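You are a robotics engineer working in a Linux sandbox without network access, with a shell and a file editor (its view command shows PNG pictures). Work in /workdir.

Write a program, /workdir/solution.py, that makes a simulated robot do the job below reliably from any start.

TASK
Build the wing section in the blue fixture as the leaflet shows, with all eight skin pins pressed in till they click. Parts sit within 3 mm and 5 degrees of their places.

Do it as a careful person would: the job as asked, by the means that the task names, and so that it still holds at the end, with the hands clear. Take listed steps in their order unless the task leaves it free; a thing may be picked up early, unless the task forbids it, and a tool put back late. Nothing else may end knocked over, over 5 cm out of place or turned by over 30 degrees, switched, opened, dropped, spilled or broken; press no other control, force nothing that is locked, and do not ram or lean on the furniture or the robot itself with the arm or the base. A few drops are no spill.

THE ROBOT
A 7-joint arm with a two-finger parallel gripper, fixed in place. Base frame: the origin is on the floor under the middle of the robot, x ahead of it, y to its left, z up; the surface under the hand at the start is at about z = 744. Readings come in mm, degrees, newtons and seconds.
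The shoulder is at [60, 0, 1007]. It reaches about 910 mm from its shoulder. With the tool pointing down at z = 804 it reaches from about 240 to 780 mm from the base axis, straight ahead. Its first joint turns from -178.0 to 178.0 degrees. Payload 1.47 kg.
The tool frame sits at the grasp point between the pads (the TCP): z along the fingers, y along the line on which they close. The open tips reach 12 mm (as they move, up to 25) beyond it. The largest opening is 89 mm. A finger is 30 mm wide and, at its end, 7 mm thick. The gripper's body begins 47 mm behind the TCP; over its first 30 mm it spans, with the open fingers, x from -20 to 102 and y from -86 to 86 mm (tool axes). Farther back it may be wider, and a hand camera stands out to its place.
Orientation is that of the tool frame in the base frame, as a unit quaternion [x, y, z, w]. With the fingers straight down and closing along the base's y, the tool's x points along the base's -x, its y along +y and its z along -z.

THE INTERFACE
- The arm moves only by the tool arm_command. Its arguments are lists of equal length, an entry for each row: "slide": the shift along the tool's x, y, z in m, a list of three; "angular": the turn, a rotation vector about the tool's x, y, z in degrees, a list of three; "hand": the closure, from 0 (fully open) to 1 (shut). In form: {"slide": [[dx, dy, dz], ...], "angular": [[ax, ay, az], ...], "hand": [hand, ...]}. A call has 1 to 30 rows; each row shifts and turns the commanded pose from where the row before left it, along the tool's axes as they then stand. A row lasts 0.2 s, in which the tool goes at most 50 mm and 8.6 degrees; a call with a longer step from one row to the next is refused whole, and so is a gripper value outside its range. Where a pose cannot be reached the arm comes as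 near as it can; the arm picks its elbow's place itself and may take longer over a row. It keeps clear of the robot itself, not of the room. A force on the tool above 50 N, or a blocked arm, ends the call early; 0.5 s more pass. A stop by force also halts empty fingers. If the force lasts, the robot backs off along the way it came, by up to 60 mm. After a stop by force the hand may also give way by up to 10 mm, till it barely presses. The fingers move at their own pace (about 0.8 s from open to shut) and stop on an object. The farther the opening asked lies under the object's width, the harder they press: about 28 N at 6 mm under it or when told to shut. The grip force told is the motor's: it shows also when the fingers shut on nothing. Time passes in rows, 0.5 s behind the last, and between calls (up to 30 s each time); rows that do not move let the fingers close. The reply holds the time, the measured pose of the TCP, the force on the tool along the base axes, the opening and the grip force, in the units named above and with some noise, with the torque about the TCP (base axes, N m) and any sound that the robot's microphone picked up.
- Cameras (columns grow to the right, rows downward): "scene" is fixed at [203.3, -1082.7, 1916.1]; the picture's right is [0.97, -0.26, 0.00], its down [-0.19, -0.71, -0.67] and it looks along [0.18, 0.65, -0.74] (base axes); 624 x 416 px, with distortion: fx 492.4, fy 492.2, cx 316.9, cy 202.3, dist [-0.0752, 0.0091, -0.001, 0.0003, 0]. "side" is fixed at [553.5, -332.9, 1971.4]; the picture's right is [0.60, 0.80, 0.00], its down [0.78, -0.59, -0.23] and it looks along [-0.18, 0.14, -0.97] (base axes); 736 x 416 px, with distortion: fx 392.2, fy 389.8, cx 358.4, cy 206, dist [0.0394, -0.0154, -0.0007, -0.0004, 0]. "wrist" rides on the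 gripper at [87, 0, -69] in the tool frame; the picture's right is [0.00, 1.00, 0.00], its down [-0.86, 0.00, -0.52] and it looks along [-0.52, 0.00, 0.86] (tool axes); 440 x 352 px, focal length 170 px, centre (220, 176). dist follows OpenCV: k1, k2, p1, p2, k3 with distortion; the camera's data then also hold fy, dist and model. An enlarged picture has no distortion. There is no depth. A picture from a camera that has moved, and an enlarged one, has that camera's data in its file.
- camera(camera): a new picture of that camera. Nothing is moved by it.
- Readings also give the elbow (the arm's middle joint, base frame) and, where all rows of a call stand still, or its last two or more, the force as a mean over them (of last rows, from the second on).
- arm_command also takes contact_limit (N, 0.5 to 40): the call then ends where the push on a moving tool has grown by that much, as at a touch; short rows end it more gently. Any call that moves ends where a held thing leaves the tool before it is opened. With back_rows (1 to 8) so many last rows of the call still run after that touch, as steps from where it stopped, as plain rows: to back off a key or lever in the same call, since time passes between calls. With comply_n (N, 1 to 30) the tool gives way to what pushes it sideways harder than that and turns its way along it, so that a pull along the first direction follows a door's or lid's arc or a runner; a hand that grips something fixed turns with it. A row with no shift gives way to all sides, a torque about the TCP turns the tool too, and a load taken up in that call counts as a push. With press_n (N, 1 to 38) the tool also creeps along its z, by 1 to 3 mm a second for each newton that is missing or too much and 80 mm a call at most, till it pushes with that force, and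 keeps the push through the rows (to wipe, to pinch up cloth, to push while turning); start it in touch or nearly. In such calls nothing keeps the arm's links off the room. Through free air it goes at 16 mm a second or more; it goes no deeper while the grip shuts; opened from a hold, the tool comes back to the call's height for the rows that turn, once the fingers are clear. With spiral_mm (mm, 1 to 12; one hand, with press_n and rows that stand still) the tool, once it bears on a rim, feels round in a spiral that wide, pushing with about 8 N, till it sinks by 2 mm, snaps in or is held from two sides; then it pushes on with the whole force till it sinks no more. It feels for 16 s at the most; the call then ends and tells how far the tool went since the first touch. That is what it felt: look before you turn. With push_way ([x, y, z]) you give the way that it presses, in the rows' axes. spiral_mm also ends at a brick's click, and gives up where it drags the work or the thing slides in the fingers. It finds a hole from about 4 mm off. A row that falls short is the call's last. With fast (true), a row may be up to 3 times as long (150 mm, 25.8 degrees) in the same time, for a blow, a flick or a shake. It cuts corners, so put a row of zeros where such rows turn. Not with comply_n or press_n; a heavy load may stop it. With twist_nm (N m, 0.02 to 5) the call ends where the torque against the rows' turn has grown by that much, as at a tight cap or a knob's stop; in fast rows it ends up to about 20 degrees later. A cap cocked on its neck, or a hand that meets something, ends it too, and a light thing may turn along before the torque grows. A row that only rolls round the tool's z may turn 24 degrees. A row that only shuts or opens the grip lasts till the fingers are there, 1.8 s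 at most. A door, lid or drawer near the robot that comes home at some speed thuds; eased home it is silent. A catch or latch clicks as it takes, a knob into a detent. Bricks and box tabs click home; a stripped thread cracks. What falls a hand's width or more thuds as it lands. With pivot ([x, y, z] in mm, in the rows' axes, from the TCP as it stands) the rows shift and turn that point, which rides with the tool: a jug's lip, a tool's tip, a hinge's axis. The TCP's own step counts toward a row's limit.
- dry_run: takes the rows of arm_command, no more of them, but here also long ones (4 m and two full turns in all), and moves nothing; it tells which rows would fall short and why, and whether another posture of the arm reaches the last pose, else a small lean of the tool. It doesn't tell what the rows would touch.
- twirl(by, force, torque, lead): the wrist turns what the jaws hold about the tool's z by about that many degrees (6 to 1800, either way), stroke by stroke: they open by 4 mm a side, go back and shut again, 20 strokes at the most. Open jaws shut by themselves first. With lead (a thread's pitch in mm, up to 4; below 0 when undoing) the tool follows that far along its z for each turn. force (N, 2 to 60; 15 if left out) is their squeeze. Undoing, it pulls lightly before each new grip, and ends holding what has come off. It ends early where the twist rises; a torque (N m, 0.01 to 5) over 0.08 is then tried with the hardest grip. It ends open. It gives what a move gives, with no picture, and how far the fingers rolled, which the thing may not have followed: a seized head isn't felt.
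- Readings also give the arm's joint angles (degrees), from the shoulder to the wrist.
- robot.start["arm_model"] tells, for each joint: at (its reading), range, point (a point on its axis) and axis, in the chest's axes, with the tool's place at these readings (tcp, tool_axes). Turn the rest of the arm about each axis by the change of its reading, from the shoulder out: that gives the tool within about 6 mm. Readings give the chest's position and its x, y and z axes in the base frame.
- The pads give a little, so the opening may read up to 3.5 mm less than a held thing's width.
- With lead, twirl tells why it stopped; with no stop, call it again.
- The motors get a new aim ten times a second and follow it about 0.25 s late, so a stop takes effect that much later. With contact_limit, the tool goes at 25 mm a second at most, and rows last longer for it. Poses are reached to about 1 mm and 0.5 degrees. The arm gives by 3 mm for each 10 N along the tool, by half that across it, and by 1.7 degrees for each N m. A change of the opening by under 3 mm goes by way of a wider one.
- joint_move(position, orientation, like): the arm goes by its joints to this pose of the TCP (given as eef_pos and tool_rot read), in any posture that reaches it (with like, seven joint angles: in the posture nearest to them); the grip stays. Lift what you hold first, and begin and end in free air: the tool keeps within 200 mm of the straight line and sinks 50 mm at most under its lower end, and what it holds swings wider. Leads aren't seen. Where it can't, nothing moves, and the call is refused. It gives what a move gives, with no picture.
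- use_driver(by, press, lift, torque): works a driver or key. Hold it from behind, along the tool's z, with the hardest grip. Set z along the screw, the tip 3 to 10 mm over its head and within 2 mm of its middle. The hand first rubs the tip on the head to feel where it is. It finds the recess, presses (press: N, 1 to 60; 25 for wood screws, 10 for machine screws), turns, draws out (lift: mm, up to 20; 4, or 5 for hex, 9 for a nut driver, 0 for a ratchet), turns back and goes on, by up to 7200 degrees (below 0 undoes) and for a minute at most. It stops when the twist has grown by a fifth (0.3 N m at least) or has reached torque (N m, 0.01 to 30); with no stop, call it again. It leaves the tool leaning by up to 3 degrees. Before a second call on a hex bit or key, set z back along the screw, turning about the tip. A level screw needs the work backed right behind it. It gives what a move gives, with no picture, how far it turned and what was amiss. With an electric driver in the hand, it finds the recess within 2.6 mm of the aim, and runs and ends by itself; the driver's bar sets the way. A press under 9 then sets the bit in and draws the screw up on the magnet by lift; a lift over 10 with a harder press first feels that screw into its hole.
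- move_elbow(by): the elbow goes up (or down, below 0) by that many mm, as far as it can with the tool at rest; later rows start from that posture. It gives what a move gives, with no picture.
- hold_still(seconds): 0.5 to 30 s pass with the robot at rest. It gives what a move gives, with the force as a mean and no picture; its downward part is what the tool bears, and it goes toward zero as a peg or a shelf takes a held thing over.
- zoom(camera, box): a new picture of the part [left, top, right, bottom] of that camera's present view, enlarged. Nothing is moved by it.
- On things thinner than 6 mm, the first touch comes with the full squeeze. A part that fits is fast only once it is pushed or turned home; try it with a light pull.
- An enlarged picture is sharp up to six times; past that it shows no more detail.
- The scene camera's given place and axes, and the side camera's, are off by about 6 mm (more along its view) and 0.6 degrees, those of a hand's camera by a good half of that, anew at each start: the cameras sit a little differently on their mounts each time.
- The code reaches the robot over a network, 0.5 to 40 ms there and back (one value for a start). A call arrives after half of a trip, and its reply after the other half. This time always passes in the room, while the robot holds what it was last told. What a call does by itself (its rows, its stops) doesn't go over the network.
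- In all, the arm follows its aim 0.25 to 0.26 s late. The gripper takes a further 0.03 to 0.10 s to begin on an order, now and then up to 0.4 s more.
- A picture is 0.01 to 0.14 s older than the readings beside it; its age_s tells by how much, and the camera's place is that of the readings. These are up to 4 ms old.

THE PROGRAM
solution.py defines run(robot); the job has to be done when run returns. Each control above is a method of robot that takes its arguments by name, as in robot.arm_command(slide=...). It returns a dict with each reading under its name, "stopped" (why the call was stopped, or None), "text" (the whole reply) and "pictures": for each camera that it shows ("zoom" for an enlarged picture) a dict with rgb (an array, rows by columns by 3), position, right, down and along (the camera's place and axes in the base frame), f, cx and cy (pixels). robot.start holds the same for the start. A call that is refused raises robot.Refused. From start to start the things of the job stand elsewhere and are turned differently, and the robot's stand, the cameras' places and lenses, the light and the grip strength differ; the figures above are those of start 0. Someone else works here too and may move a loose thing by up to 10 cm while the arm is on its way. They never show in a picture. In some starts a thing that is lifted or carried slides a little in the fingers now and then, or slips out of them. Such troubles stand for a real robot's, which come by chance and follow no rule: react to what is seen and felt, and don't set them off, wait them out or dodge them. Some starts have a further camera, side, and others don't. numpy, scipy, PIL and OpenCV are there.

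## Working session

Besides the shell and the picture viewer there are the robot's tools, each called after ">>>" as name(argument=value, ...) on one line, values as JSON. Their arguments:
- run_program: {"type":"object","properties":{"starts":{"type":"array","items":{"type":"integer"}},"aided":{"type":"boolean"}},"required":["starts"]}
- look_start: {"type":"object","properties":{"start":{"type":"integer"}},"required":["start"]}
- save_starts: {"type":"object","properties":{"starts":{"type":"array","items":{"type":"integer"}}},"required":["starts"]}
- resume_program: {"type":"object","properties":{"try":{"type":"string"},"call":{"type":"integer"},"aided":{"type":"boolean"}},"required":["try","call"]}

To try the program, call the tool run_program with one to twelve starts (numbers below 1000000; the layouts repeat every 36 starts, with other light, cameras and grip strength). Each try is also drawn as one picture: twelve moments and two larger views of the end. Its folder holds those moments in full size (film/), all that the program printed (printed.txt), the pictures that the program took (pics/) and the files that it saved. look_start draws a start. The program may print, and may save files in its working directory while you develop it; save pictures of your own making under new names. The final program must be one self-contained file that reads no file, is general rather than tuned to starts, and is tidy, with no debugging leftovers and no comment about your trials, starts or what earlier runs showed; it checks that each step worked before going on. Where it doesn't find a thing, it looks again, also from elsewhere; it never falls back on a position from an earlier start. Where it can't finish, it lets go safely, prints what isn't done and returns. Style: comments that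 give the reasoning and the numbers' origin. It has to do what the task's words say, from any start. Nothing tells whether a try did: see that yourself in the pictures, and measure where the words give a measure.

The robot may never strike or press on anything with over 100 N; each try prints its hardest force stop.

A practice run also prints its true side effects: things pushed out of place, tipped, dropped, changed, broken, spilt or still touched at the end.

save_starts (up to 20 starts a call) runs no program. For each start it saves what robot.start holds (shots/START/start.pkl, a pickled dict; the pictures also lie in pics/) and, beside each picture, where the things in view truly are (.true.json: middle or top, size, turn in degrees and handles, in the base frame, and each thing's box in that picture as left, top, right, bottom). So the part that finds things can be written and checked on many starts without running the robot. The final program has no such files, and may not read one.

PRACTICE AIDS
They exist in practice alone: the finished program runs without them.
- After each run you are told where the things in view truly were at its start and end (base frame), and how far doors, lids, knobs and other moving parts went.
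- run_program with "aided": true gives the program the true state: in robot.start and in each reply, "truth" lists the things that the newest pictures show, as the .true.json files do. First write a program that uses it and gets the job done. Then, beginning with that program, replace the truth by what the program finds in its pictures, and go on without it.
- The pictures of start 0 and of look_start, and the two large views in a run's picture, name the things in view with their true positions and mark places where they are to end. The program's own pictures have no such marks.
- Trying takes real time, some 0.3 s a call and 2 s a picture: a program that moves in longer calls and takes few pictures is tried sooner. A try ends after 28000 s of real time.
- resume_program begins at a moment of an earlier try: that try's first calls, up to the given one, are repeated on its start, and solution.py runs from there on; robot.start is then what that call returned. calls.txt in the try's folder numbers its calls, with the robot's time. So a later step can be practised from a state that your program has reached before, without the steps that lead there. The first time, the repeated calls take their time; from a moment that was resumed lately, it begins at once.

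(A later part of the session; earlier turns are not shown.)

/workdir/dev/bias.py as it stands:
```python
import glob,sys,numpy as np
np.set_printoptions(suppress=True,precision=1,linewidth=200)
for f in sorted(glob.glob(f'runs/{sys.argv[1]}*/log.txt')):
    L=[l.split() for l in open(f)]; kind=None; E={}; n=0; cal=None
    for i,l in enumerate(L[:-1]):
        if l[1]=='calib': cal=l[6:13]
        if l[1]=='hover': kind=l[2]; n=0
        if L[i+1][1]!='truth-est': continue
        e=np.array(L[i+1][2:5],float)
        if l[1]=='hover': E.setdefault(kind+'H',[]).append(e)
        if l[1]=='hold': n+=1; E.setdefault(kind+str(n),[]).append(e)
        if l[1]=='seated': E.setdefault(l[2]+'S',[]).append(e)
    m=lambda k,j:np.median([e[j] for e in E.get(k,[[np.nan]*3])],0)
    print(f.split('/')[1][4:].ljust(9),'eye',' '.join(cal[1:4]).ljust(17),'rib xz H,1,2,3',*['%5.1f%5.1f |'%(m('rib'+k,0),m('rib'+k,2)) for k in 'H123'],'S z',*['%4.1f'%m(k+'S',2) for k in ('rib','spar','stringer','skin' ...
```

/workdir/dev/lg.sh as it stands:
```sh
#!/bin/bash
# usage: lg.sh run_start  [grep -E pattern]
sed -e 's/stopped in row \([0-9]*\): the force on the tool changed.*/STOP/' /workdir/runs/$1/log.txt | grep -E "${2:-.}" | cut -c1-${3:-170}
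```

>>> run_program(starts=[180,181,182,183,184,185,186,187,188,189,190,191], aided=true)

```text
start 180: the program ran to its end; ended at 646 s after 414 calls; force stops 0; side effects: none; picture: runs/019_start180/film.png
truly, at the start (base frame, mm): wing rib middle [402.0, 238.0, 773.0], turned -90.0 degrees; wing rib middle [402.0, 204.0, 773.0], turned -90.0 degrees; wing rib middle [402.0, 170.0, 773.0], turned -90.0 degrees; wing rib middle [402.0, 136.0, 773.0], turned -90.0 degrees; wing rib middle [402.0, 102.0, 773.0], turned -90.0 degrees; wing spar middle [416.0, -267.0, 758.0], turned -4.0 degrees; stringer middle [349.0, 287.0, 746.0], turned 4.0 degrees; wing spar middle [413.0, -314.0, 758.0], turned 0.0 degrees; stringer middle [516.0, 391.0, 746.0], turned 27.0 degrees; skin panel middle [615.0, -452.0, 754.0], turned 1.0 degrees; skin pin middle [274.0, -552.0, 771.0], turned 0.0 degrees; skin pin middle [310.0, -552.0, 771.0], turned 0.0 degrees; skin pin middle [346.0, -552.0, 771.0], turned 0.0 degrees; skin pin middle [382.0, -552.0, 771.0], turned 0.0 degrees; skin pin middle [418.0, -552.0, 771.0], turned 0.0 degrees; skin pin middle [454.0, -552.0, 771.0], turned 0.0 degrees
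truly, at the end (base frame, mm): wing rib middle [413.0, 1.0, 777.0], turned -90.0 degrees; wing rib middle [413.0, -47.0, 777.0], turned -90.0 degrees; wing rib middle [413.0, -95.0, 777.0], turned -90.0 degrees; wing rib middle [413.0, -143.0, 777.0], turned -90.0 degrees; wing rib middle [413.0, -191.0, 777.0], turned -90.0 degrees; wing spar middle [340.0, -95.0, 784.0], turned -90.0 degrees; stringer middle [380.0, -95.0, 796.0], turned -90.0 degrees; wing spar middle [460.0, -95.0, 784.0], turned -90.0 degrees; stringer middle [420.0, -95.0, 796.0], turned -90.0 degrees; skin panel middle [400.0, -95.0, 817.0], turned -90.0 degrees; skin pin middle [340.0, -119.0, 817.0], turned 45.0 degrees; skin pin middle [460.0, -119.0, 817.0], turned 45.0 degrees; skin pin middle [340.0, -71.0, 817.0], turned 45.0 degrees; skin pin middle [460.0, -71.0, 817.0], turned 45.0 degrees; skin pin middle [340.0, -23.0, 817.0], turned 45.0 degrees; skin pin middle [460.0, -23.0, 817.0], turned 45.0 degrees
The wing section is built and all eight pins are home.

start 181: the program ran to its end; ended at 715 s after 441 calls; force stops 0; side effects: none; picture: runs/019_start181/film.png
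truly, at the start (base frame, mm): wing rib middle [116.0, 594.0, 773.0], turned -45.0 degrees; wing rib middle [140.0, 570.0, 773.0], turned -45.0 degrees; wing rib middle [165.0, 546.0, 773.0], turned -45.0 degrees; wing rib middle [189.0, 522.0, 773.0], turned -45.0 degrees; wing rib middle [213.0, 498.0, 773.0], turned -45.0 degrees; wing spar middle [512.0, 272.0, 758.0], turned 52.0 degrees; stringer middle [117.0, 669.0, 746.0], turned 52.0 degrees; wing spar middle [338.0, 175.0, 758.0], turned -40.0 degrees; stringer middle [39.0, 710.0, 746.0], turned 47.0 degrees; skin panel middle [607.0, 149.0, 754.0], turned 44.0 degrees; skin pin middle [584.0, -55.0, 771.0], turned 45.0 degrees; skin pin middle [610.0, -30.0, 771.0], turned 45.0 degrees; skin pin middle [635.0, -4.0, 771.0], turned 45.0 degrees; skin pin middle [660.0, 21.0, 771.0], turned 45.0 degrees; skin pin middle [686.0, 47.0, 771.0], turned 45.0 degrees; skin pin middle [711.0, 72.0, 771.0], turned 45.0 degrees
truly, at the end (base frame, mm): wing rib middle [291.0, 434.0, 777.0], turned -45.0 degrees; wing rib middle [325.0, 400.0, 777.0], turned -45.0 degrees; wing rib middle [359.0, 366.0, 777.0], turned -45.0 degrees; wing rib middle [393.0, 332.0, 777.0], turned -45.0 degrees; wing rib middle [427.0, 298.0, 777.0], turned -45.0 degrees; wing spar middle [308.0, 314.0, 784.0], turned 135.0 degrees; stringer middle [364.0, 371.0, 796.0], turned 135.0 degrees; wing spar middle [393.0, 400.0, 784.0], turned 135.0 degrees; stringer middle [336.0, 343.0, 796.0], turned -45.0 degrees; skin panel middle [350.0, 356.0, 817.0], turned 135.0 degrees; skin pin middle [444.0, 349.0, 817.0], turned 90.0 degrees; skin pin middle [325.0, 297.0, 817.0], turned 45.0 degrees; skin pin middle [410.0, 383.0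, 817.0], turned 45.0 degrees; skin pin middle [291.0, 331.0, 817.0], turned 31.0 degrees; skin pin middle [376.0, 417.0, 817.0], turned 69.0 degrees; skin pin middle [257.0, 365.0, 817.0], turned 45.0 degrees
Trying again: the spar slipped out of the fingers
The wing section is built and all eight pins are home.

start 182: the program ran to its end; ended at 921 s after 539 calls; force stops 0; side effects: none; picture: runs/019_start182/film.png
truly, at the start (base frame, mm): wing rib middle [452.0, 388.0, 773.0], turned -90.0 degrees; wing rib middle [452.0, 354.0, 773.0], turned -90.0 degrees; wing rib middle [452.0, 320.0, 773.0], turned -90.0 degrees; wing rib middle [452.0, 286.0, 773.0], turned -90.0 degrees; wing rib middle [452.0, 252.0, 773.0], turned -90.0 degrees; wing spar middle [396.0, -119.0, 758.0], turned -4.0 degrees; stringer middle [469.0, 547.0, 746.0], turned 162.0 degrees; wing spar middle [434.0, -170.0, 758.0], turned 2.0 degrees; stringer middle [535.0, 447.0, 746.0], turned -8.0 degrees; skin panel middle [440.0, -278.0, 754.0], turned -1.0 degrees; skin pin middle [324.0, -402.0, 771.0], turned 0.0 degrees; skin pin middle [360.0, -402.0, 771.0], turned 0.0 degrees; skin pin middle [396.0, -402.0, 771.0], turned 0.0 degrees; skin pin middle [432.0, -402.0, 771.0], turned 0.0 degrees; skin pin middle [468.0, -402.0, 771.0], turned 0.0 degrees; skin pin middle [504.0, -402.0, 771.0], turned 0.0 degrees
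truly, at the end (base frame, mm): wing rib middle [462.0, 151.0, 777.0], turned -90.0 degrees; wing rib middle [462.0, 103.0, 777.0], turned -90.0 degrees; wing rib middle [462.0, 55.0, 777.0], turned -90.0 degrees; wing rib middle [463.0, 7.0, 777.0], turned -90.0 degrees; wing rib middle [463.0, -41.0, 777.0], turned -90.0 degrees; wing spar middle [390.0, 55.0, 784.0], turned -90.0 degrees; stringer middle [430.0, 56.0, 796.0], turned -90.0 degrees; wing spar middle [510.0, 55.0, 784.0], turned 90.0 degrees; stringer middle [470.0, 55.0, 796.0], turned 90.0 degrees; skin panel middle [450.0, 55.0, 817.0], turned 90.0 degrees; skin pin middle [390.0, -17.0, 817.0], turned 45.0 degrees; skin pin middle [510.0, -17.0, 817.0], turned 45.0 degrees; skin pin middle [510.0, 31.0, 817.0], turned 45.0 degrees; skin pin middle [390.0, 127.0, 817.0], turned 45.0 degrees; skin pin middle [510.0, 127.0, 817.0], turned 45.0 degrees; skin pin middle [510.0, 79.0, 817.0], turned 45.0 degrees
Trying again: the rib slipped out of the fingers
Trying again: the rib slipped out of the fingers
Trying again: the pin slipped out of the fingers
The wing section is built and all eight pins are home.

start 183: the program ran to its end; ended at 650 s after 408 calls; force stops 0; side effects: none; picture: runs/019_start183/film.png
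truly, at the start (base frame, mm): wing rib middle [402.0, 338.0, 773.0], turned -90.0 degrees; wing rib middle [402.0, 304.0, 773.0], turned -90.0 degrees; wing rib middle [402.0, 270.0, 773.0], turned -90.0 degrees; wing rib middle [402.0, 236.0, 773.0], turned -90.0 degrees; wing rib middle [402.0, 202.0, 773.0], turned -90.0 degrees; wing spar middle [441.0, -195.0, 758.0], turned 0.0 degrees; stringer middle [376.0, 483.0, 746.0], turned -11.0 degrees; wing spar middle [400.0, -229.0, 758.0], turned 0.0 degrees; stringer middle [524.0, 386.0, 746.0], turned 0.0 degrees; skin panel middle [492.0, -345.0, 754.0], turned -174.0 degrees; skin pin middle [274.0, -452.0, 771.0], turned 0.0 degrees; skin pin middle [310.0, -452.0, 771.0], turned 0.0 degrees; skin pin middle [346.0, -452.0, 771.0], turned 0.0 degrees; skin pin middle [382.0, -452.0, 771.0], turned 0.0 degrees; skin pin middle [418.0, -452.0, 771.0], turned 0.0 degrees; skin pin middle [454.0, -452.0, 771.0], turned 0.0 degrees
truly, at the end (base frame, mm): wing rib middle [413.0, 101.0, 777.0], turned -90.0 degrees; wing rib middle [413.0, 53.0, 777.0], turned -90.0 degrees; wing rib middle [413.0, 5.0, 777.0], turned -90.0 degrees; wing rib middle [413.0, -43.0, 777.0], turned -90.0 degrees; wing rib middle [413.0, -91.0, 777.0], turned -90.0 degrees; wing spar middle [340.0, 5.0, 784.0], turned 90.0 degrees; wing spar middle [460.0, 5.0, 784.0], turned 90.0 degrees; stringer middle [420.0, 5.0, 796.0], turned 90.0 degrees; skin panel middle [400.0, 5.0, 817.0], turned -90.0 degrees; skin pin middle [341.0, -67.0, 817.0], turned 45.0 degrees; skin pin middle [460.0, -67.0, 817.0], turned 45.0 degrees; skin pin middle [340.0, -19.0, 817.0], turned 45.0 degrees; skin pin middle [460.0, -19.0, 817.0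], turned 45.0 degrees; skin pin middle [340.0, 29.0, 817.0], turned 45.0 degrees; skin pin middle [460.0, 29.0, 817.0], turned 45.0 degrees; skin pin middle [340.0, 77.0, 817.0], turned 45.0 degrees
The wing section is built and all eight pins are home.

start 184: the program ran to its end; ended at 933 s after 559 calls; force stops 0; side effects: none; picture: runs/019_start184/film.png
truly, at the start (base frame, mm): wing rib middle [116.0, 665.0, 773.0], turned -45.0 degrees; wing rib middle [140.0, 641.0, 773.0], turned -45.0 degrees; wing rib middle [165.0, 617.0, 773.0], turned -45.0 degrees; wing rib middle [189.0, 593.0, 773.0], turned -45.0 degrees; wing rib middle [213.0, 569.0, 773.0], turned -45.0 degrees; wing spar middle [494.0, 324.0, 758.0], turned 42.0 degrees; stringer middle [-2.0, 748.0, 746.0], turned -129.0 degrees; wing spar middle [484.0, 235.0, 758.0], turned 38.0 degrees; stringer middle [37.0, 685.0, 746.0], turned 32.0 degrees; skin panel middle [578.0, 159.0, 754.0], turned 47.0 degrees; skin pin middle [584.0, 15.0, 771.0], turned 45.0 degrees; skin pin middle [610.0, 41.0, 771.0], turned 45.0 degrees; skin pin middle [635.0, 66.0, 771.0], turned 45.0 degrees; skin pin middle [660.0, 92.0, 771.0], turned 45.0 degrees; skin pin middle [686.0, 117.0, 771.0], turned 45.0 degrees; skin pin middle [711.0, 143.0, 771.0], turned 45.0 degrees
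truly, at the end (base frame, mm): wing rib middle [291.0, 505.0, 777.0], turned -45.0 degrees; wing rib middle [325.0, 470.0, 777.0], turned -45.0 degrees; wing rib middle [359.0, 437.0, 777.0], turned -45.0 degrees; wing rib middle [393.0, 403.0, 777.0], turned -45.0 degrees; wing rib middle [427.0, 369.0, 777.0], turned -45.0 degrees; wing spar middle [308.0, 386.0, 784.0], turned 135.0 degrees; stringer middle [336.0, 414.0, 796.0], turned -45.0 degrees; wing spar middle [393.0, 471.0, 784.0], turned 135.0 degrees; stringer middle [364.0, 442.0, 796.0], turned 135.0 degrees; skin panel middle [350.0, 428.0, 817.0], turned 135.0 degrees; skin pin middle [325.0, 369.0, 817.0], turned -34.0 degrees; skin pin middle [410.0, 454.0, 816.0], turned 45.0 degrees; skin pin middle [291.0, 403.0, 817.0], turned 45.0 degrees; skin pin middle [376.0, 488.0, 816.0], turned 45.0 degrees; skin pin middle [257.0, 436.0, 817.0], turned 45.0 degrees; skin pin middle [342.0, 522.0, 817.0], turned 46.0 degrees
Trying again: the fingers shut to 0.0 mm, not on the stringer
Trying again: stopped on the way: stopped in row 10: the held thing left the tool; the commanded pose is now the measured one
Trying again: the pin slipped out of the fingers
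The wing section is built and all eight pins are home.

start 185: the program ran to its end; ended at 756 s after 465 calls; force stops 0; side effects: none; picture: runs/019_start185/film.png
truly, at the start (base frame, mm): wing rib middle [552.0, 388.0, 773.0], turned -90.0 degrees; wing rib middle [552.0, 354.0, 773.0], turned -90.0 degrees; wing rib middle [552.0, 320.0, 773.0], turned -90.0 degrees; wing rib middle [552.0, 286.0, 773.0], turned -90.0 degrees; wing rib middle [552.0, 252.0, 773.0], turned -90.0 degrees; wing spar middle [570.0, -141.0, 758.0], turned 0.0 degrees; stringer middle [548.0, 421.0, 746.0], turned 2.0 degrees; wing spar middle [494.0, -191.0, 758.0], turned -174.0 degrees; stringer middle [688.0, 507.0, 746.0], turned 176.0 degrees; skin panel middle [523.0, -304.0, 754.0], turned -1.0 degrees; skin pin middle [424.0, -402.0, 771.0], turned 0.0 degrees; skin pin middle [460.0, -402.0, 771.0], turned 0.0 degrees; skin pin middle [496.0, -402.0, 771.0], turned 0.0 degrees; skin pin middle [532.0, -402.0, 771.0], turned 0.0 degrees; skin pin middle [568.0, -402.0, 771.0], turned 0.0 degrees; skin pin middle [604.0, -402.0, 771.0], turned 0.0 degrees
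truly, at the end (base frame, mm): wing rib middle [563.0, 151.0, 777.0], turned -90.0 degrees; wing rib middle [563.0, 103.0, 777.0], turned -90.0 degrees; wing rib middle [563.0, 55.0, 777.0], turned -90.0 degrees; wing rib middle [562.0, 7.0, 777.0], turned -90.0 degrees; wing rib middle [563.0, -41.0, 777.0], turned -90.0 degrees; wing spar middle [490.0, 55.0, 784.0], turned 90.0 degrees; stringer middle [530.0, 56.0, 796.0], turned 90.0 degrees; wing spar middle [610.0, 55.0, 784.0], turned -90.0 degrees; stringer middle [570.0, 55.0, 796.0], turned 90.0 degrees; skin panel middle [550.0, 55.0, 817.0], turned 90.0 degrees; skin pin middle [610.0, 79.0, 817.0], turned 45.0 degrees; skin pin middle [610.0, 127.0, 817.0], turned 45.0 degrees; skin pin middle [490.0, 127.0, 817.0], turned 45.0 degrees; skin pin middle [490.0, 79.0, 817.0], turned 45.0 degrees; skin pin middle [610.0, 31.0, 817.0], turned 45.0 degrees; skin pin middle [490.0, 31.0, 816.0], turned 45.0 degrees
Trying again: the stringer does not lie between the fingers as planned
The wing section is built and all eight pins are home.

start 186: the program ran to its end; ended at 648 s after 409 calls; force stops 0; side effects: none; picture: runs/019_start186/film.png
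truly, at the start (base frame, mm): wing rib middle [502.0, 388.0, 773.0], turned -90.0 degrees; wing rib middle [502.0, 354.0, 773.0], turned -90.0 degrees; wing rib middle [502.0, 320.0, 773.0], turned -90.0 degrees; wing rib middle [502.0, 286.0, 773.0], turned -90.0 degrees; wing rib middle [502.0, 252.0, 773.0], turned -90.0 degrees; wing spar middle [448.0, -126.0, 758.0], turned -173.0 degrees; stringer middle [590.0, 430.0, 746.0], turned -1.0 degrees; wing spar middle [657.0, -46.0, 758.0], turned 88.0 degrees; stringer middle [513.0, 548.0, 746.0], turned 159.0 degrees; skin panel middle [496.0, -288.0, 754.0], turned -178.0 degrees; skin pin middle [374.0, -402.0, 771.0], turned 0.0 degrees; skin pin middle [410.0, -402.0, 771.0], turned 0.0 degrees; skin pin middle [446.0, -402.0, 771.0], turned 0.0 degrees; skin pin middle [482.0, -402.0, 771.0], turned 0.0 degrees; skin pin middle [518.0, -402.0, 771.0], turned 0.0 degrees; skin pin middle [554.0, -402.0, 771.0], turned 0.0 degrees
truly, at the end (base frame, mm): wing rib middle [513.0, 151.0, 777.0], turned -90.0 degrees; wing rib middle [513.0, 103.0, 777.0], turned -90.0 degrees; wing rib middle [513.0, 55.0, 777.0], turned -90.0 degrees; wing rib middle [513.0, 7.0, 777.0], turned -90.0 degrees; wing rib middle [513.0, -41.0, 777.0], turned -90.0 degrees; wing spar middle [560.0, 55.0, 784.0], turned 90.0 degrees; stringer middle [521.0, 55.0, 796.0], turned 90.0 degrees; wing spar middle [440.0, 55.0, 784.0], turned -90.0 degrees; stringer middle [481.0, 56.0, 796.0], turned 90.0 degrees; skin panel middle [500.0, 55.0, 817.0], turned -90.0 degrees; skin pin middle [441.0, 31.0, 817.0], turned 45.0 degrees; skin pin middle [561.0, 79.0, 817.0], turned 45.0 degrees; skin pin middle [561.0, 127.0,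 817.0], turned 45.0 degrees; skin pin middle [440.0, 127.0, 817.0], turned 45.0 degrees; skin pin middle [440.0, 79.0, 817.0], turned 45.0 degrees; skin pin middle [561.0, 31.0, 817.0], turned 45.0 degrees
The wing section is built and all eight pins are home.

start 187: the program ran to its end; ended at 920 s after 542 calls; force stops 0; side effects: none; picture: runs/019_start187/film.png
truly, at the start (base frame, mm): wing rib middle [452.0, 388.0, 773.0], turned -90.0 degrees; wing rib middle [452.0, 354.0, 773.0], turned -90.0 degrees; wing rib middle [452.0, 320.0, 773.0], turned -90.0 degrees; wing rib middle [452.0, 286.0, 773.0], turned -90.0 degrees; wing rib middle [452.0, 252.0, 773.0], turned -90.0 degrees; wing spar middle [422.0, -127.0, 758.0], turned 7.0 degrees; stringer middle [443.0, 466.0, 746.0], turned 180.0 degrees; wing spar middle [453.0, -177.0, 758.0], turned 0.0 degrees; stringer middle [407.0, 545.0, 746.0], turned -172.0 degrees; skin panel middle [581.0, -277.0, 754.0], turned -177.0 degrees; skin pin middle [324.0, -402.0, 771.0], turned 0.0 degrees; skin pin middle [360.0, -402.0, 771.0], turned 0.0 degrees; skin pin middle [396.0, -402.0, 771.0], turned 0.0 degrees; skin pin middle [432.0, -402.0, 771.0], turned 0.0 degrees; skin pin middle [468.0, -402.0, 771.0], turned 0.0 degrees; skin pin middle [504.0, -402.0, 771.0], turned 0.0 degrees
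truly, at the end (base frame, mm): wing rib middle [462.0, 151.0, 777.0], turned -90.0 degrees; wing rib middle [462.0, 103.0, 777.0], turned -90.0 degrees; wing rib middle [462.0, 55.0, 777.0], turned -90.0 degrees; wing rib middle [462.0, 7.0, 777.0], turned -90.0 degrees; wing rib middle [462.0, -41.0, 777.0], turned -90.0 degrees; wing spar middle [510.0, 55.0, 784.0], turned -90.0 degrees; stringer middle [430.0, 54.0, 796.0], turned -90.0 degrees; wing spar middle [390.0, 55.0, 784.0], turned 90.0 degrees; stringer middle [470.0, 55.0, 796.0], turned -90.0 degrees; skin panel middle [450.0, 55.0, 817.0], turned -90.0 degrees; skin pin middle [390.0, -17.0, 817.0], turned 45.0 degrees; skin pin middle [510.0, -17.0, 817.0], turned 45.0 degrees; skin pin middle [510.0, 31.0, 817.0], turned -135.0 degrees; skin pin middle [390.0, 127.0, 817.0], turned 45.0 degrees; skin pin middle [510.0, 127.0, 817.0], turned 45.0 degrees; skin pin middle [510.0, 79.0, 817.0], turned 45.0 degrees
Trying again: the spar slipped out of the fingers
Trying again: stopped on the way: the held thing left the tool; the commanded pose is now the measured one
The wing section is built and all eight pins are home.

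start 188: the program ran to its end; ended at 336 s after 176 calls; force stops 0; side effects: none; picture: runs/019_start188/film.png
truly, at the start (base frame, mm): wing rib middle [402.0, 288.0, 773.0], turned -90.0 degrees; wing rib middle [402.0, 254.0, 773.0], turned -90.0 degrees; wing rib middle [402.0, 220.0, 773.0], turned -90.0 degrees; wing rib middle [402.0, 186.0, 773.0], turned -90.0 degrees; wing rib middle [402.0, 152.0, 773.0], turned -90.0 degrees; wing spar middle [444.0, -225.0, 758.0], turned -4.0 degrees; stringer middle [577.0, 332.0, 746.0], turned -3.0 degrees; wing spar middle [719.0, -468.0, 758.0], turned -88.0 degrees; stringer middle [391.0, 445.0, 746.0], turned 13.0 degrees; skin panel middle [389.0, -353.0, 754.0], turned -5.0 degrees; skin pin middle [274.0, -502.0, 771.0], turned 0.0 degrees; skin pin middle [310.0, -502.0, 771.0], turned 0.0 degrees; skin pin middle [346.0, -502.0, 771.0], turned 0.0 degrees; skin pin middle [382.0, -502.0, 771.0], turned 0.0 degrees; skin pin middle [418.0, -502.0, 771.0], turned 0.0 degrees; skin pin middle [454.0, -502.0, 771.0], turned 0.0 degrees
truly, at the end (base frame, mm): wing rib middle [412.0, 51.0, 777.0], turned -90.0 degrees; wing rib middle [412.0, 3.0, 777.0], turned -90.0 degrees; wing rib middle [412.0, -45.0, 777.0], turned -90.0 degrees; wing rib middle [412.0, -93.0, 777.0], turned -90.0 degrees; wing rib middle [412.0, -141.0, 777.0], turned -90.0 degrees; wing spar middle [460.0, -45.0, 784.0], turned -90.0 degrees; stringer middle [577.0, 332.0, 746.0], turned -3.0 degrees; wing spar middle [687.0, -416.0, 747.0], turned -126.0 degrees; stringer middle [391.0, 445.0, 746.0], turned 13.0 degrees; skin panel middle [389.0, -353.0, 754.0], turned -5.0 degrees; skin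 pin middle [274.0, -502.0, 771.0], turned 0.0 degrees; skin pin middle [310.0, -502.0, 771.0], turned 0.0 degrees; skin pin middle [346.0, -502.0, 771.0], turned 0.0 degrees; skin pin middle [382.0, -502.0, 771.0], turned 0.0 degrees; skin pin middle [418.0, -502.0, 771.0], turned 0.0 degrees; skin pin middle [454.0, -502.0, 771.0], turned 0.0 degrees
Trying again: stopped on the way: the held thing left the tool; the commanded pose is now the measured one
Stopping: there is no way to take the next spar
Not in place: 1 x spar, 2 x stringer, 1 x skin, 8 x pin

start 189: the program ran to its end; ended at 694 s after 434 calls; force stops 0; side effects: none; picture: runs/019_start189/film.png
truly, at the start (base frame, mm): wing rib middle [452.0, 388.0, 773.0], turned -90.0 degrees; wing rib middle [452.0, 354.0, 773.0], turned -90.0 degrees; wing rib middle [452.0, 320.0, 773.0], turned -90.0 degrees; wing rib middle [452.0, 286.0, 773.0], turned -90.0 degrees; wing rib middle [452.0, 252.0, 773.0], turned -90.0 degrees; wing spar middle [463.0, -116.0, 758.0], turned 3.0 degrees; stringer middle [454.0, 539.0, 746.0], turned 2.0 degrees; wing spar middle [504.0, -166.0, 758.0], turned -1.0 degrees; stringer middle [465.0, 467.0, 746.0], turned -15.0 degrees; skin panel middle [482.0, -292.0, 754.0], turned 5.0 degrees; skin pin middle [324.0, -402.0, 771.0], turned 0.0 degrees; skin pin middle [360.0, -402.0, 771.0], turned 0.0 degrees; skin pin middle [396.0, -402.0, 771.0], turned 0.0 degrees; skin pin middle [432.0, -402.0, 771.0], turned 0.0 degrees; skin pin middle [468.0, -402.0, 771.0], turned 0.0 degrees; skin pin middle [504.0, -402.0, 771.0], turned 0.0 degrees
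truly, at the end (base frame, mm): wing rib middle [462.0, 151.0, 777.0], turned -90.0 degrees; wing rib middle [462.0, 103.0, 777.0], turned -90.0 degrees; wing rib middle [462.0, 55.0, 777.0], turned -90.0 degrees; wing rib middle [462.0, 7.0, 777.0], turned -90.0 degrees; wing rib middle [462.0, -41.0, 777.0], turned -90.0 degrees; wing spar middle [390.0, 55.0, 784.0], turned 90.0 degrees; stringer middle [430.0, 55.0, 796.0], turned 90.0 degrees; wing spar middle [510.0, 55.0, 784.0], turned 90.0 degrees; stringer middle [470.0, 55.0, 796.0], turned 90.0 degrees; skin panel middle [450.0, 55.0, 817.0], turned 90.0 degrees; skin pin middle [390.0, -17.0, 817.0], turned 45.0 degrees; skin pin middle [510.0, -17.0, 817.0], turned 45.0 degrees; skin pin middle [510.0, 31.0, 817.0], turned 45.0 degrees; skin pin middle [390.0, 127.0, 817.0], turned 45.0 degrees; skin pin middle [510.0, 127.0, 817.0], turned 45.0 degrees; skin pin middle [510.0, 79.0, 817.0], turned 45.0 degrees
Trying again: the fingers met something on the way down to a stringer
The wing section is built and all eight pins are home.

start 190: the program ran to its end; ended at 1150 s after 645 calls; force stops 0; side effects: none; picture: runs/019_start190/film.png
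truly, at the start (base frame, mm): wing rib middle [452.0, 438.0, 773.0], turned -90.0 degrees; wing rib middle [452.0, 404.0, 773.0], turned -90.0 degrees; wing rib middle [452.0, 370.0, 773.0], turned -90.0 degrees; wing rib middle [452.0, 336.0, 773.0], turned -90.0 degrees; wing rib middle [452.0, 302.0, 773.0], turned -90.0 degrees; wing spar middle [423.0, -96.0, 758.0], turned 1.0 degrees; stringer middle [487.0, 521.0, 746.0], turned 3.0 degrees; wing spar middle [600.0, 15.0, 758.0], turned -91.0 degrees; stringer middle [476.0, 635.0, 746.0], turned -174.0 degrees; skin panel middle [422.0, -242.0, 754.0], turned -1.0 degrees; skin pin middle [324.0, -352.0, 771.0], turned 0.0 degrees; skin pin middle [360.0, -352.0, 771.0], turned 0.0 degrees; skin pin middle [396.0, -352.0, 771.0], turned 0.0 degrees; skin pin middle [432.0, -352.0, 771.0], turned 0.0 degrees; skin pin middle [468.0, -352.0, 771.0], turned 0.0 degrees; skin pin middle [504.0, -352.0, 771.0], turned 0.0 degrees
truly, at the end (base frame, mm): wing rib middle [463.0, 201.0, 777.0], turned -90.0 degrees; wing rib middle [463.0, 153.0, 777.0], turned -90.0 degrees; wing rib middle [463.0, 105.0, 777.0], turned -90.0 degrees; wing rib middle [463.0, 57.0, 777.0], turned -90.0 degrees; wing rib middle [463.0, 9.0, 777.0], turned -90.0 degrees; wing spar middle [510.0, 105.0, 784.0], turned 90.0 degrees; stringer middle [470.0, 104.0, 796.0], turned -90.0 degrees; wing spar middle [390.0, 105.0, 784.0], turned 90.0 degrees; stringer middle [431.0, 105.0, 796.0], turned 90.0 degrees; skin panel middle [450.0, 105.0, 817.0], turned 90.0 degrees; skin pin middle [390.0, 81.0, 817.0], turned 45.0 degrees; skin pin middle [390.0, 129.0, 817.0], turned 45.0 degrees; skin pin middle [510.0, 177.0, 817.0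], turned 45.0 degrees; skin pin middle [390.0, 177.0, 817.0], turned 90.0 degrees; skin pin middle [510.0, 129.0, 817.0], turned 45.0 degrees; skin pin middle [510.0, 81.0, 817.0], turned 44.0 degrees
Trying again: the spar slipped out of the fingers
Trying again: the spar slipped out of the fingers
Trying again: the fingers shut to 0.0 mm, not on the stringer
Trying again: stopped on the way: the held thing left the tool; the commanded pose is now the measured one
Trying again: the pin slipped out of the fingers
The wing section is built and all eight pins are home.

start 191: the program ran to its end; ended at 737 s after 459 calls; force stops 0; side effects: none; picture: runs/019_start191/film.png
truly, at the start (base frame, mm): wing rib middle [187.0, 524.0, 773.0], turned -45.0 degrees; wing rib middle [211.0, 500.0, 773.0], turned -45.0 degrees; wing rib middle [235.0, 476.0, 773.0], turned -45.0 degrees; wing rib middle [259.0, 451.0, 773.0], turned -45.0 degrees; wing rib middle [283.0, 427.0, 773.0], turned -45.0 degrees; wing spar middle [563.0, 181.0, 758.0], turned 51.0 degrees; stringer middle [84.0, 606.0, 746.0], turned -135.0 degrees; wing spar middle [558.0, 98.0, 758.0], turned 43.0 degrees; stringer middle [201.0, 655.0, 746.0], turned 52.0 degrees; skin panel middle [664.0, 47.0, 754.0], turned 41.0 degrees; skin pin middle [655.0, -126.0, 771.0], turned 45.0 degrees; skin pin middle [680.0, -100.0, 771.0], turned 45.0 degrees; skin pin middle [706.0, -75.0, 771.0], turned 45.0 degrees; skin pin middle [731.0, -49.0, 771.0], turned 45.0 degrees; skin pin middle [757.0, -24.0, 771.0], turned 45.0 degrees; skin pin middle [782.0, 1.0, 771.0], turned 45.0 degrees
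truly, at the end (base frame, mm): wing rib middle [362.0, 363.0, 777.0], turned -45.0 degrees; wing rib middle [396.0, 329.0, 777.0], turned -45.0 degrees; wing rib middle [429.0, 295.0, 777.0], turned -45.0 degrees; wing rib middle [463.0, 261.0, 777.0], turned -45.0 degrees; wing rib middle [497.0, 227.0, 777.0], turned -45.0 degrees; wing spar middle [377.0, 244.0, 784.0], turned -45.0 degrees; stringer middle [406.0, 273.0, 796.0], turned 135.0 degrees; wing spar middle [463.0, 329.0, 784.0], turned -45.0 degrees; stringer middle [435.0, 301.0, 796.0], turned -45.0 degrees; skin panel middle [420.0, 286.0, 817.0], turned 135.0 degrees; skin pin middle [480.0, 312.0, 817.0], turned 90.0 degrees; skin pin middle [361.0, 261.0, 817.0], turned 45.0 degrees; skin pin middle [446.0, 346.0, 817.0], turned 45.0 degrees; skin pin middle [327.0, 295.0, 817.0], turned 46.0 degrees; skin pin middle [412.0, 380.0, 817.0], turned 45.0 degrees; skin pin middle [394.0, 227.0, 817.0], turned 90.0 degrees
Trying again: the fingers shut to 0.0 mm, not on the skin
The wing section is built and all eight pins are home.
```

```bash
cd /workdir; export OMP_NUM_THREADS=1 OPENBLAS_NUM_THREADS=1; python3 dev/bias.py 019; dev/lg.sh 019_start188 "." 200 | tail -45; cat dev/u7.py; cat dev/last.py
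```

```text
start180  eye 1.73 1.56 -12.7   rib xz H,1,2,3   0.6 -1.2 |   1.2 -1.3 |   0.7 -1.1 |   1.2 -1.4 | S z -0.9 -1.7 -1.5 -2.4 -0.5 pin2 z -1.2
start181  eye 2.76 0.15 0.86    rib xz H,1,2,3   1.6 -0.1 |   1.3 -0.2 |   1.2 -0.2 |   1.0 -0.4 | S z -0.1 -0.5 -0.1 -0.7  0.7 pin2 z -0.2
start182  eye -0.61 0.21 -2.56  rib xz H,1,2,3   1.1  0.4 |   1.1  0.3 |   1.3  0.6 |   1.4  0.1 | S z  0.2 -0.2 -0.4 -0.6  0.6 pin2 z -0.5
start183  eye -0.26 4.69 1.72   rib xz H,1,2,3   1.1 -0.1 |   1.9 -0.1 |   1.4 -0.3 |   1.4 -0.1 | S z -0.0 -0.2 -0.0 -0.2  0.4 pin2 z  0.0
start184  eye 1.74 -1.97 4.57   rib xz H,1,2,3   1.6 -0.3 |   1.4 -0.6 |   1.1 -0.8 |   1.0 -0.7 | S z -0.4 -0.7 -0.6 -0.5  0.4 pin2 z -0.5
start185  eye -2.72 0.01 -3.39  rib xz H,1,2,3   0.9 -0.5 |   1.0 -0.6 |   1.2 -0.8 |   1.2 -0.7 | S z -0.3 -0.3 -0.7 -0.8 -0.3 pin2 z -0.5
start186  eye -1.24 0.77 -8.01  rib xz H,1,2,3   0.6 -0.7 |   1.2 -0.7 |   1.3 -1.0 |   1.2 -0.9 | S z -0.3 -0.4 -0.5 -0.5  0.7 pin2 z -1.0
start187  eye 0.37 0.8 -0.16    rib xz H,1,2,3   0.3  0.3 |   0.3  0.5 |   0.6  0.6 |   1.3  0.6 | S z  0.8  0.5  0.6  0.8  1.1 pin2 z  0.4
start188  eye 1.99 -0.54 -0.18  rib xz H,1,2,3   1.1  0.3 |   1.1  0.3 |   1.2 -0.3 |   1.3  0.0 | S z  0.1  0.3  nan  nan  nan pin2 z  nan
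start189  eye 5.5 3.21 3.44     rib xz H,1,2,3   0.9  0.0 |   1.7  0.1 |   1.2  0.2 |   1.0 -0.0 | S z  0.1 -0.2 -0.4 -0.2  0.8 pin2 z -0.1
start190  eye 0.25 0.95 -3.67   rib xz H,1,2,3   0.6  0.5 |   0.8  0.3 |   0.7  0.2 |   0.9  0.2 | S z  0.3  0.0  0.8 -0.5  0.6 pin2 z -0.2
start191  eye -0.76 -3.41 -5.79 rib xz H,1,2,3   1.1  0.5 |   0.8  0.5 |   0.7  0.7 |   1.1  0.3 | S z  0.5  0.6 -0.1  0.1  1.1 pin2 z -0.1
315.6  blob 303. -380. -2  -0.81 0.58 -0.13 0.76
315.6  blob 307. -312. -6  0.81 -0.58 0.02 0.58
315.6  blob 301. -322. -7  0.8 -0.57 0.16 0.73
315.6  blob 301. -322. -7  0.8 -0.57 0.16 0.73
315.6  blob 301. -322. -6  0.81 -0.58 0.14 0.73
315.6  blob 290. -337. -6  0.81 -0.58 0.12 0.69
315.6  blob 290. -337. -6  0.81 -0.58 0.12 0.69
315.6  blob 290. -337. -5  0.81 -0.58 0.12 0.69
315.6  blob 281. -350. -9  0.81 -0.58 0.14 0.71
315.6  blob 279. -353. -8  0.81 -0.58 0.13 0.71
315.6  blob 272. -361. -5  0.81 -0.58 0.01 0.82
315.6  blob 272. -361. -5  0.81 -0.58 0.01 0.82
315.6  blob 273. -361. -6  0.81 -0.58 0.07 0.81
315.6  blob 273. -361. -6  0.81 -0.58 0.13 0.84
315.6  blob 268. -369. -8  0.81 -0.58 0.14 0.71
315.6  blob 256. -385. -6  0.81 -0.58 0.12 0.70
315.6  blob 256. -385. -6  0.81 -0.58 0.12 0.70
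315.6  blob 256. -385. -6  0.81 -0.58 0.13 0.70
315.6  blob 245. -400. -7  0.8 -0.57 0.16 0.73
315.6  blob 245. -400. -5  0.81 -0.58 0.01 0.70
315.6  blob 245. -400. -7  0.8 -0.57 0.16 0.73
315.6  blob 238. -410. -6  0.81 -0.58 0.02 0.57
315.6  blob 273. -361. -7  0.81 -0.58 0.14 0.85
315.6  blob 274. -362. -8  0.77 -0.55 0.32 0.81
315.6  blob 286. -366. -23  0.28 -0.22 0.93 0.61
315.6  blob 287. -372. -21  0.04 -0.01 1. 0.55
315.6  blob 290. -370. -21  -0.22 0.04 0.97 0.49
315.6  blob 301. -381. -9  -0.71 0.51 0.48 0.67
315.6  blob 301. -382. -10  -0.77 0.55 0.31 0.61
315.6  blob 302. -382. -2  -0.81 0.58 -0.12 0.77
315.6  blob 302. -382. -2  -0.81 0.58 -0.12 0.77
315.6  blob 302. -382. -2  -0.81 0.58 -0.13 0.77
315.6  blob 295. -377. 14  -0.44 0.31 -0.84 0.65
315.6  blob 295. -377. 13  -0.41 0.29 -0.87 0.59
315.6  blob 288. -372. 18  -0.07 0.05 -1. 0.56
315.6  blob 285. -370. 3  0.2 -0.15 -0.97 0.58
315.6  blob 277. -364. 4  0.47 -0.34 -0.81 0.66
315.6  blob 272. -361. -5  0.81 -0.58 0. 0.83
315.6  blob 272. -361. -5  0.81 -0.58 0.01 0.82
315.6  flat 0.82 0.85 0.81 -0.58 0.14 
315.6  blob 302. -382. -2  -0.81 0.58 -0.12 0.78
315.6  flat 0.73 0.78 -0.81 0.58 -0.12 
315.6 hunt spar 272.4 -360.68 -4.95 0.81 -0.58 0. 0.82
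315.6  truth-est -0.5 -0.22 0.15 -126.00 90
335.6  TEXT 'out of reach, approached as far as the arm can: row 4 row 4: the arm is stretched; short by 11.0 mm and 0.0 degrees ' 
exec(open('dev/hunts.py').read().rsplit('if __name__',1)[0])
def plot(sc,extra=(),region=(-210,330,-560,560),s=1.2):
    g=from_above(sc.bench,*region,1/s); near,paint=g.render([(BENCH,sc.bench)]+sc.bodies()+list(extra)); z=g.T[2,3]-1/np.maximum(near.astype(float),1e-9)-sc.bench[2,3]
    C=np.array([(200,170,130),(40,60,200),(110,170,60),(210,170,50),(230,100,30),(200,30,30),(240,240,240),(120,120,120),(170,170,190),(20,20,20),(0,0,0)])
    im=(C[paint]*(0.7+0.3*np.clip(z/60,0,1))[...,None]).astype(np.uint8); return np.ascontiguousarray(np.rot90(im))
def lostjob(pat,tt,kind):
  for run,t,sc,part,close,far,p,z,score,tr in hunts(pat,[kind]):
    if abs(t-tt)>1: continue
    r=50 if kind=='pin' else 150; m=p+z*15; DEV['echo']=False; DEV['f']=open('/dev/null','w')
    s,part.T=sc.locate(part,close,(m[0]-r,m[0]+r,m[1]-r,m[1]+r),3,[part.T]); part.lost=False; DEV['echo']=True
    job=Job(FakeRobot(0)); sc.arm=job.arm; job.scene=sc; part.rest=shift(z=100)@part.T
    return job,sc,part,close
if __name__=='__main__':
    ims=[]
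    for pat,tt in (('013_start48',350.4),('013_start49',571.1)):
        job,sc,part,close=lostjob(pat,tt,'spar'); print(pat,sc.fixture[:3,3],[(g.grip.T[:3,3].round(),g.opening) for g in job.grasps([part],SPAR.handles)])
        ims+=[plot(sc,s=.7),close[1].rgb.astype(np.uint8)]; sim(job,SPAR)
    show(ims,2)
exec(open('dev/t5.py').read().split("if __name__")[0])
ims=[]
for a in sys.argv[1:]:
    run,t=(a.split(':')+[None])[:2]
    if t is None: t=[l.split()[0] for l in open(f'runs/{run}/log.txt') if l.split()[1]=='hunt'][-1]
    R=runviews(run); k=max(j for j in range(len(R)) if R[j]['t']<=float(t)+.06)
    for r in (R[k-3],R[k-1]):
        im=np.ascontiguousarray(rview(r).rgb.astype(np.uint8)); cv2.putText(im,run[-3:],(2,16),0,.6,(255,0,255),2); ims.append(im)
show(ims,4)
```

View /workdir/runs/019_start188/film.png

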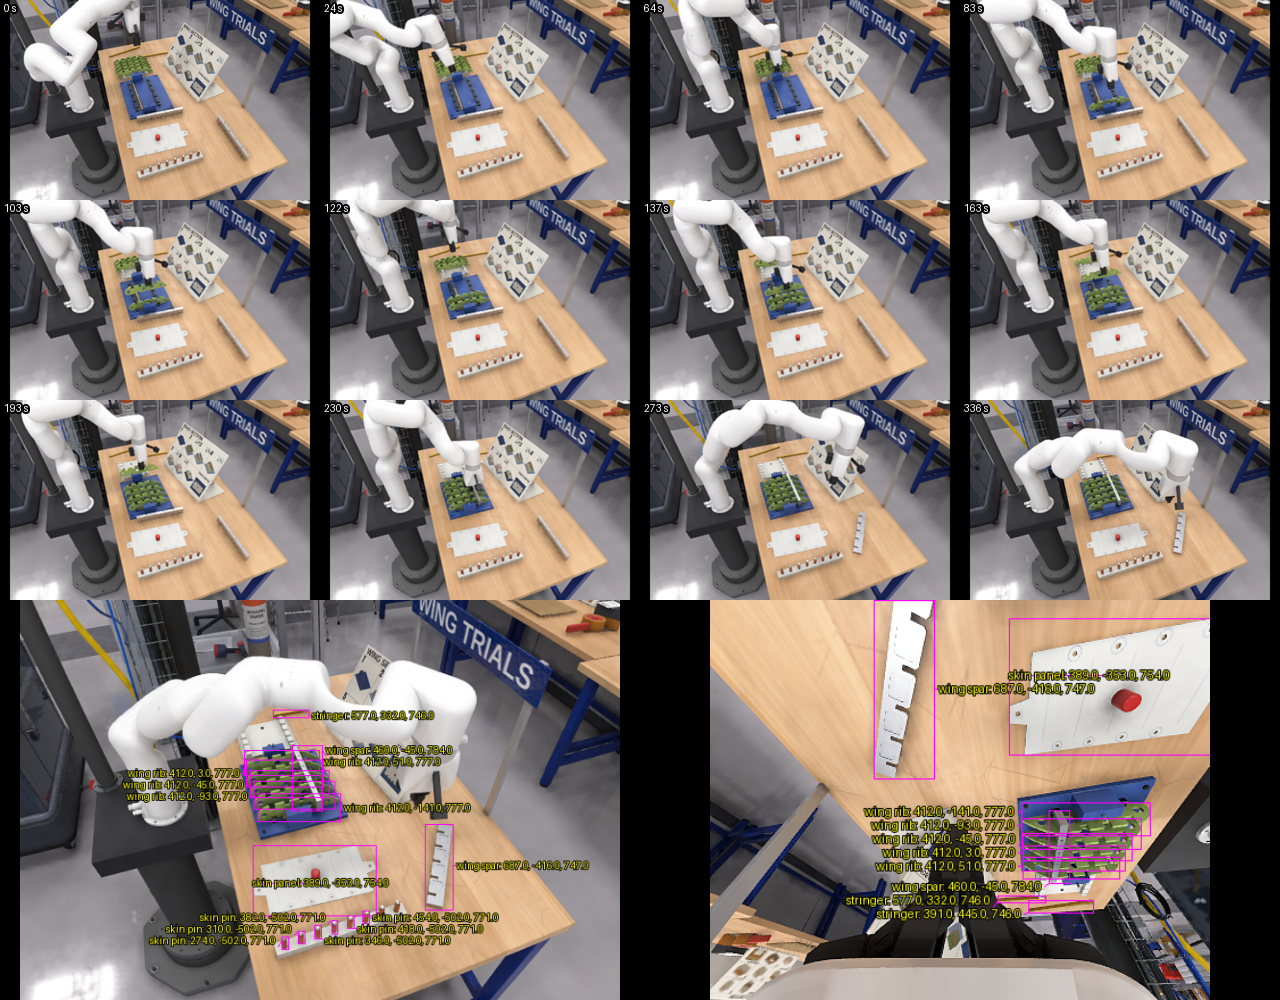

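```bash
cd /workdir; export OMP_NUM_THREADS=1 OPENBLAS_NUM_THREADS=1; python3 dev/bias.py 017; dev/lg.sh 019_start188 "plan|ASIDE|SETBACK|grasped|hold|TEXT|route" 200 | tail -12; cat dev/hunts.py; grep -n "def sim" -A22 dev/*.py | head -60
```

```text
start112  eye 1.31 -2.14 -2.77  rib xz H,1,2,3   1.3  0.9 |  -0.0  0.1 |   0.5 -0.3 |   1.4 -1.0 | S z  0.4 -1.2 -0.7 -0.5  1.6 pin2 z  0.4
start144  eye -2.11 -1.23 -3.16 rib xz H,1,2,3   1.4  0.8 |   1.0 -0.1 |   1.1 -0.0 |   1.7 -0.6 | S z  0.2 -1.0 -0.3 -0.2  1.0 pin2 z  0.5
start146  eye 1.43 -0.31 -0.43  rib xz H,1,2,3   0.8  0.4 |   0.5 -0.1 |   0.6  0.2 |   2.2 -0.8 | S z  0.4 -0.2 -0.0 -0.0  1.0 pin2 z  0.4
start152  eye 0.36 -0.36 -0.46  rib xz H,1,2,3   1.1  1.4 |   1.0  0.3 |   0.3  0.1 |   0.9 -0.2 | S z  0.6 -0.2  1.0  1.0  0.8 pin2 z  0.1
start157  eye 2.96 3.08 -2.45   rib xz H,1,2,3   1.0  0.7 |   0.7  0.1 |   0.2  0.1 |   1.2 -1.1 | S z  0.5 -0.6 -0.1  0.1  1.4 pin2 z  0.7
start158  eye -2.84 -3.62 7.12  rib xz H,1,2,3   1.3  0.2 |   0.6 -0.3 |   0.6 -0.2 |   2.0 -1.4 | S z  0.2 -0.2 -0.2 -0.1  0.9 pin2 z -0.5
start17   eye -1.58 -0.33 2.08  rib xz H,1,2,3   2.3 -0.4 |   1.2 -1.1 |   1.2 -1.0 |   2.3 -2.1 | S z -0.9 -1.3 -1.1 -0.9 -0.3 pin2 z -1.1
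start41   eye 4.53 1.09 0.67    rib xz H,1,2,3   1.2 -0.1 |   0.5 -0.7 |  -1.0 -1.8 |  -1.2 -2.4 | S z -0.0  0.1 -0.2  0.4  0.3 pin2 z -0.3
start48   eye 3.31 3.19 3.11    rib xz H,1,2,3   0.8  0.1 |  -0.2 -0.3 |  -1.8 -1.4 |  -1.1 -1.7 | S z  0.0 -0.7 -1.2 -0.2  1.4 pin2 z  0.5
start49   eye -3.4 0.07 -5.09   rib xz H,1,2,3   1.1  0.9 |   0.4  0.2 |  -0.7 -1.0 |   1.7 -1.2 | S z  0.6 -0.3 -0.2  0.3  1.3 pin2 z  0.4
start55   eye -4.4 2.98 -2.79   rib xz H,1,2,3   1.1  0.4 |   0.7  0.3 |   0.9  0.1 |   0.8  0.2 | S z  0.5  0.1  1.0  0.9  0.8 pin2 z  0.4
start80   eye 0.27 -3.23 -0.21  rib xz H,1,2,3   0.2 -0.4 |   0.1 -0.3 |   0.8 -0.4 |   0.9 -0.2 | S z -0.0  0.0  1.1  0.3  0.0 pin2 z -0.1
206.1 plan spar 44. -180. -12  grip -24. -0. 35  z 0. 0. -1  w 14 roll 0 slant 0 open 28 cost 0.49
217.2 grasped 13.80 -0.1 0.9 0.3 -0.95 0. 0.01 0. -0.15 -0. 
217.2 hold 0.36 0.16 -0.22 0.01 -0.1 0.11 1.00
224.5 hold 0.11 -0.05 -0.12 -0. 0.09 -0.11 0.98
230.1 hold 0.05 0.03 -0.04 0. -0.12 -0.01 1.00
237.8 plan spar 318. -423. -12  grip 30. 0. 41  z -0.3 -0. -1. w 14 roll 12 slant 19 open 43 cost 5.91
237.8 route 2 27.48
255.2 grasped 14.10 0.6 1.3 1.1 -0.5 0. -0.29 0. 0.06 -0. 
255.2 hold -0.81 0.07 -1.53 0.01 0.01 0.03 0.99
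262.7  TEXT 'heard: thud', 'stopped: the held thing left the tool; the commanded pose is now the measured one' 
262.7 SETBACK stopped on the way: the held thing left the tool; the commanded pose is now the measured one
335.6  TEXT 'out of reach, approached as far as the arm can: row 4 row 4: the arm is stretched; short by 11.0 mm and 0.0 degrees ' 
exec(open('dev/t5.py').read().split("if __name__")[0])
CEN={'rib':(11.3,0,25),'spar':(0,0,18),'stringer':(0,0,0),'skin':(0,0,14.5),'pin':(0,0,11.5)}
def hunts(pat,kinds):
    for f in sorted(glob.glob(f'runs/{pat}*/log.txt')):
        run=f.split('/')[1]; L=[l.split() for l in open(f)]; R=None; n=0
        for i,l in enumerate(L[:-1]):
            if l[1]=='hunt' and l[2] in kinds and n<5:
                n+=1; R=R or runviews(run); t=float(l[0]); k=max(j for j in range(len(R)) if R[j]['t']<=t+.06)
                sc=rscene(R[k]); sc.extent=(-202,380,-612,582); x0,x1,y0,y1=sc.extent; far=2000
                sc.beyond=Shape([(None, box(*sides, -1, 0)) for sides in ((-far, x0 + 8, -far, far), (x1 - 8, far, -far, far),(-far, far, -far, y0 + 8), (-far, far, y1 - 8, far))])
                p=np.array(l[3:6],float); z=np.array(l[6:9],float); tr=L[i+1][2:] if L[i+1][1]=='truth-est' else None
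                # the lost part: the one that changes in the next record
                nxt=R[min(k+1,len(R)-1)]['parts']; ch=[j for j,(a,b) in enumerate(zip(R[k]['parts'],nxt)) if a[0]==l[2] and not np.allclose(a[1],b[1])]
                if not ch: ch=[max((j for j,a in enumerate(R[k]['parts']) if a[0]==l[2] and not a[2]),key=lambda j:R[k]['parts'][j][1][2,3])]
                part=sc.parts[ch[0]]; part.lost=True; sc.held=None
                yield run,t,sc,part,[rview(r) for r in R[k-3:k+1]],[rview(r) for r in R[k-7:k-3]],p,z,float(l[9]),tr
if __name__=='__main__':
    ims=[]
    for run,t,sc,part,close,far,p,z,score,tr in hunts(sys.argv[1],sys.argv[2].split(',')):
        DEV['echo']=len(sys.argv)>3; DEV['f']=open('/dev/null','w'); kind=part.kind; r=50 if kind is PIN else 150
        m=p+z*(18 if kind is SPAR else 12); t0=time.time()
        s,T=sc.locate(part,close,(m[0]-r,m[0]+r,m[1]-r,m[1]+r),2 if kind is PIN else 3,[part.T])
        print(run,t,kind.name,'old',p.round(),z.round(1),score,'truth',tr and ' '.join(tr),'| new',apply(inv(sc.fixture),T[:3,3]).round(),T[:3,2].round(2),round(s,2),'%.1fs'%(time.time()-t0),flush=True)
dev/t5.py:10:def sim(job,kind,n=6):
dev/t5.py-11-    "play the planner with ideal outcomes"
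dev/t5.py-12-    sc=job.scene; sc.held=None
dev/t5.py-13-    for _ in range(n):
dev/t5.py-14-        if not job.open_seats(kind): print('done'); return
dev/t5.py-15-        seat=job.open_seats(kind)[0]; t=time.time()
dev/t5.py-16-        try: g=job.choose(kind,seat)
dev/t5.py-17-        except GiveUp as e: print('GIVEUP',round(time.time()-t)); return
dev/t5.py-18-        print('%4.1f'%(time.time()-t),end=' '); devgrasp(job,g); p=g.part; p.T=g.outcome if g.purpose=='aside' else g.goal; p.tried.append(g.grip.cost)
dev/t5.py-19-        if g.purpose=='seat': p.seat=g.goal
dev/t5.py-20-        if g.purpose!='aside' or slant(p.T[:3,2])<1 and kind not in (RIB,PIN): p.rest=p.T
dev/t5.py-21-def setT(sc,p,xyz,z):
dev/t5.py-22-    p.T=min([q for q in [p.T]],key=id)
dev/t5.py-23-if __name__=='__main__':
dev/t5.py-24-    for a in sys.argv[1:]:
dev/t5.py-25-        run,t,kind=a.split(':'); print('==',a); job,sc=rjob(run,float(t)); sim(job,KINDS[kind],9)
```

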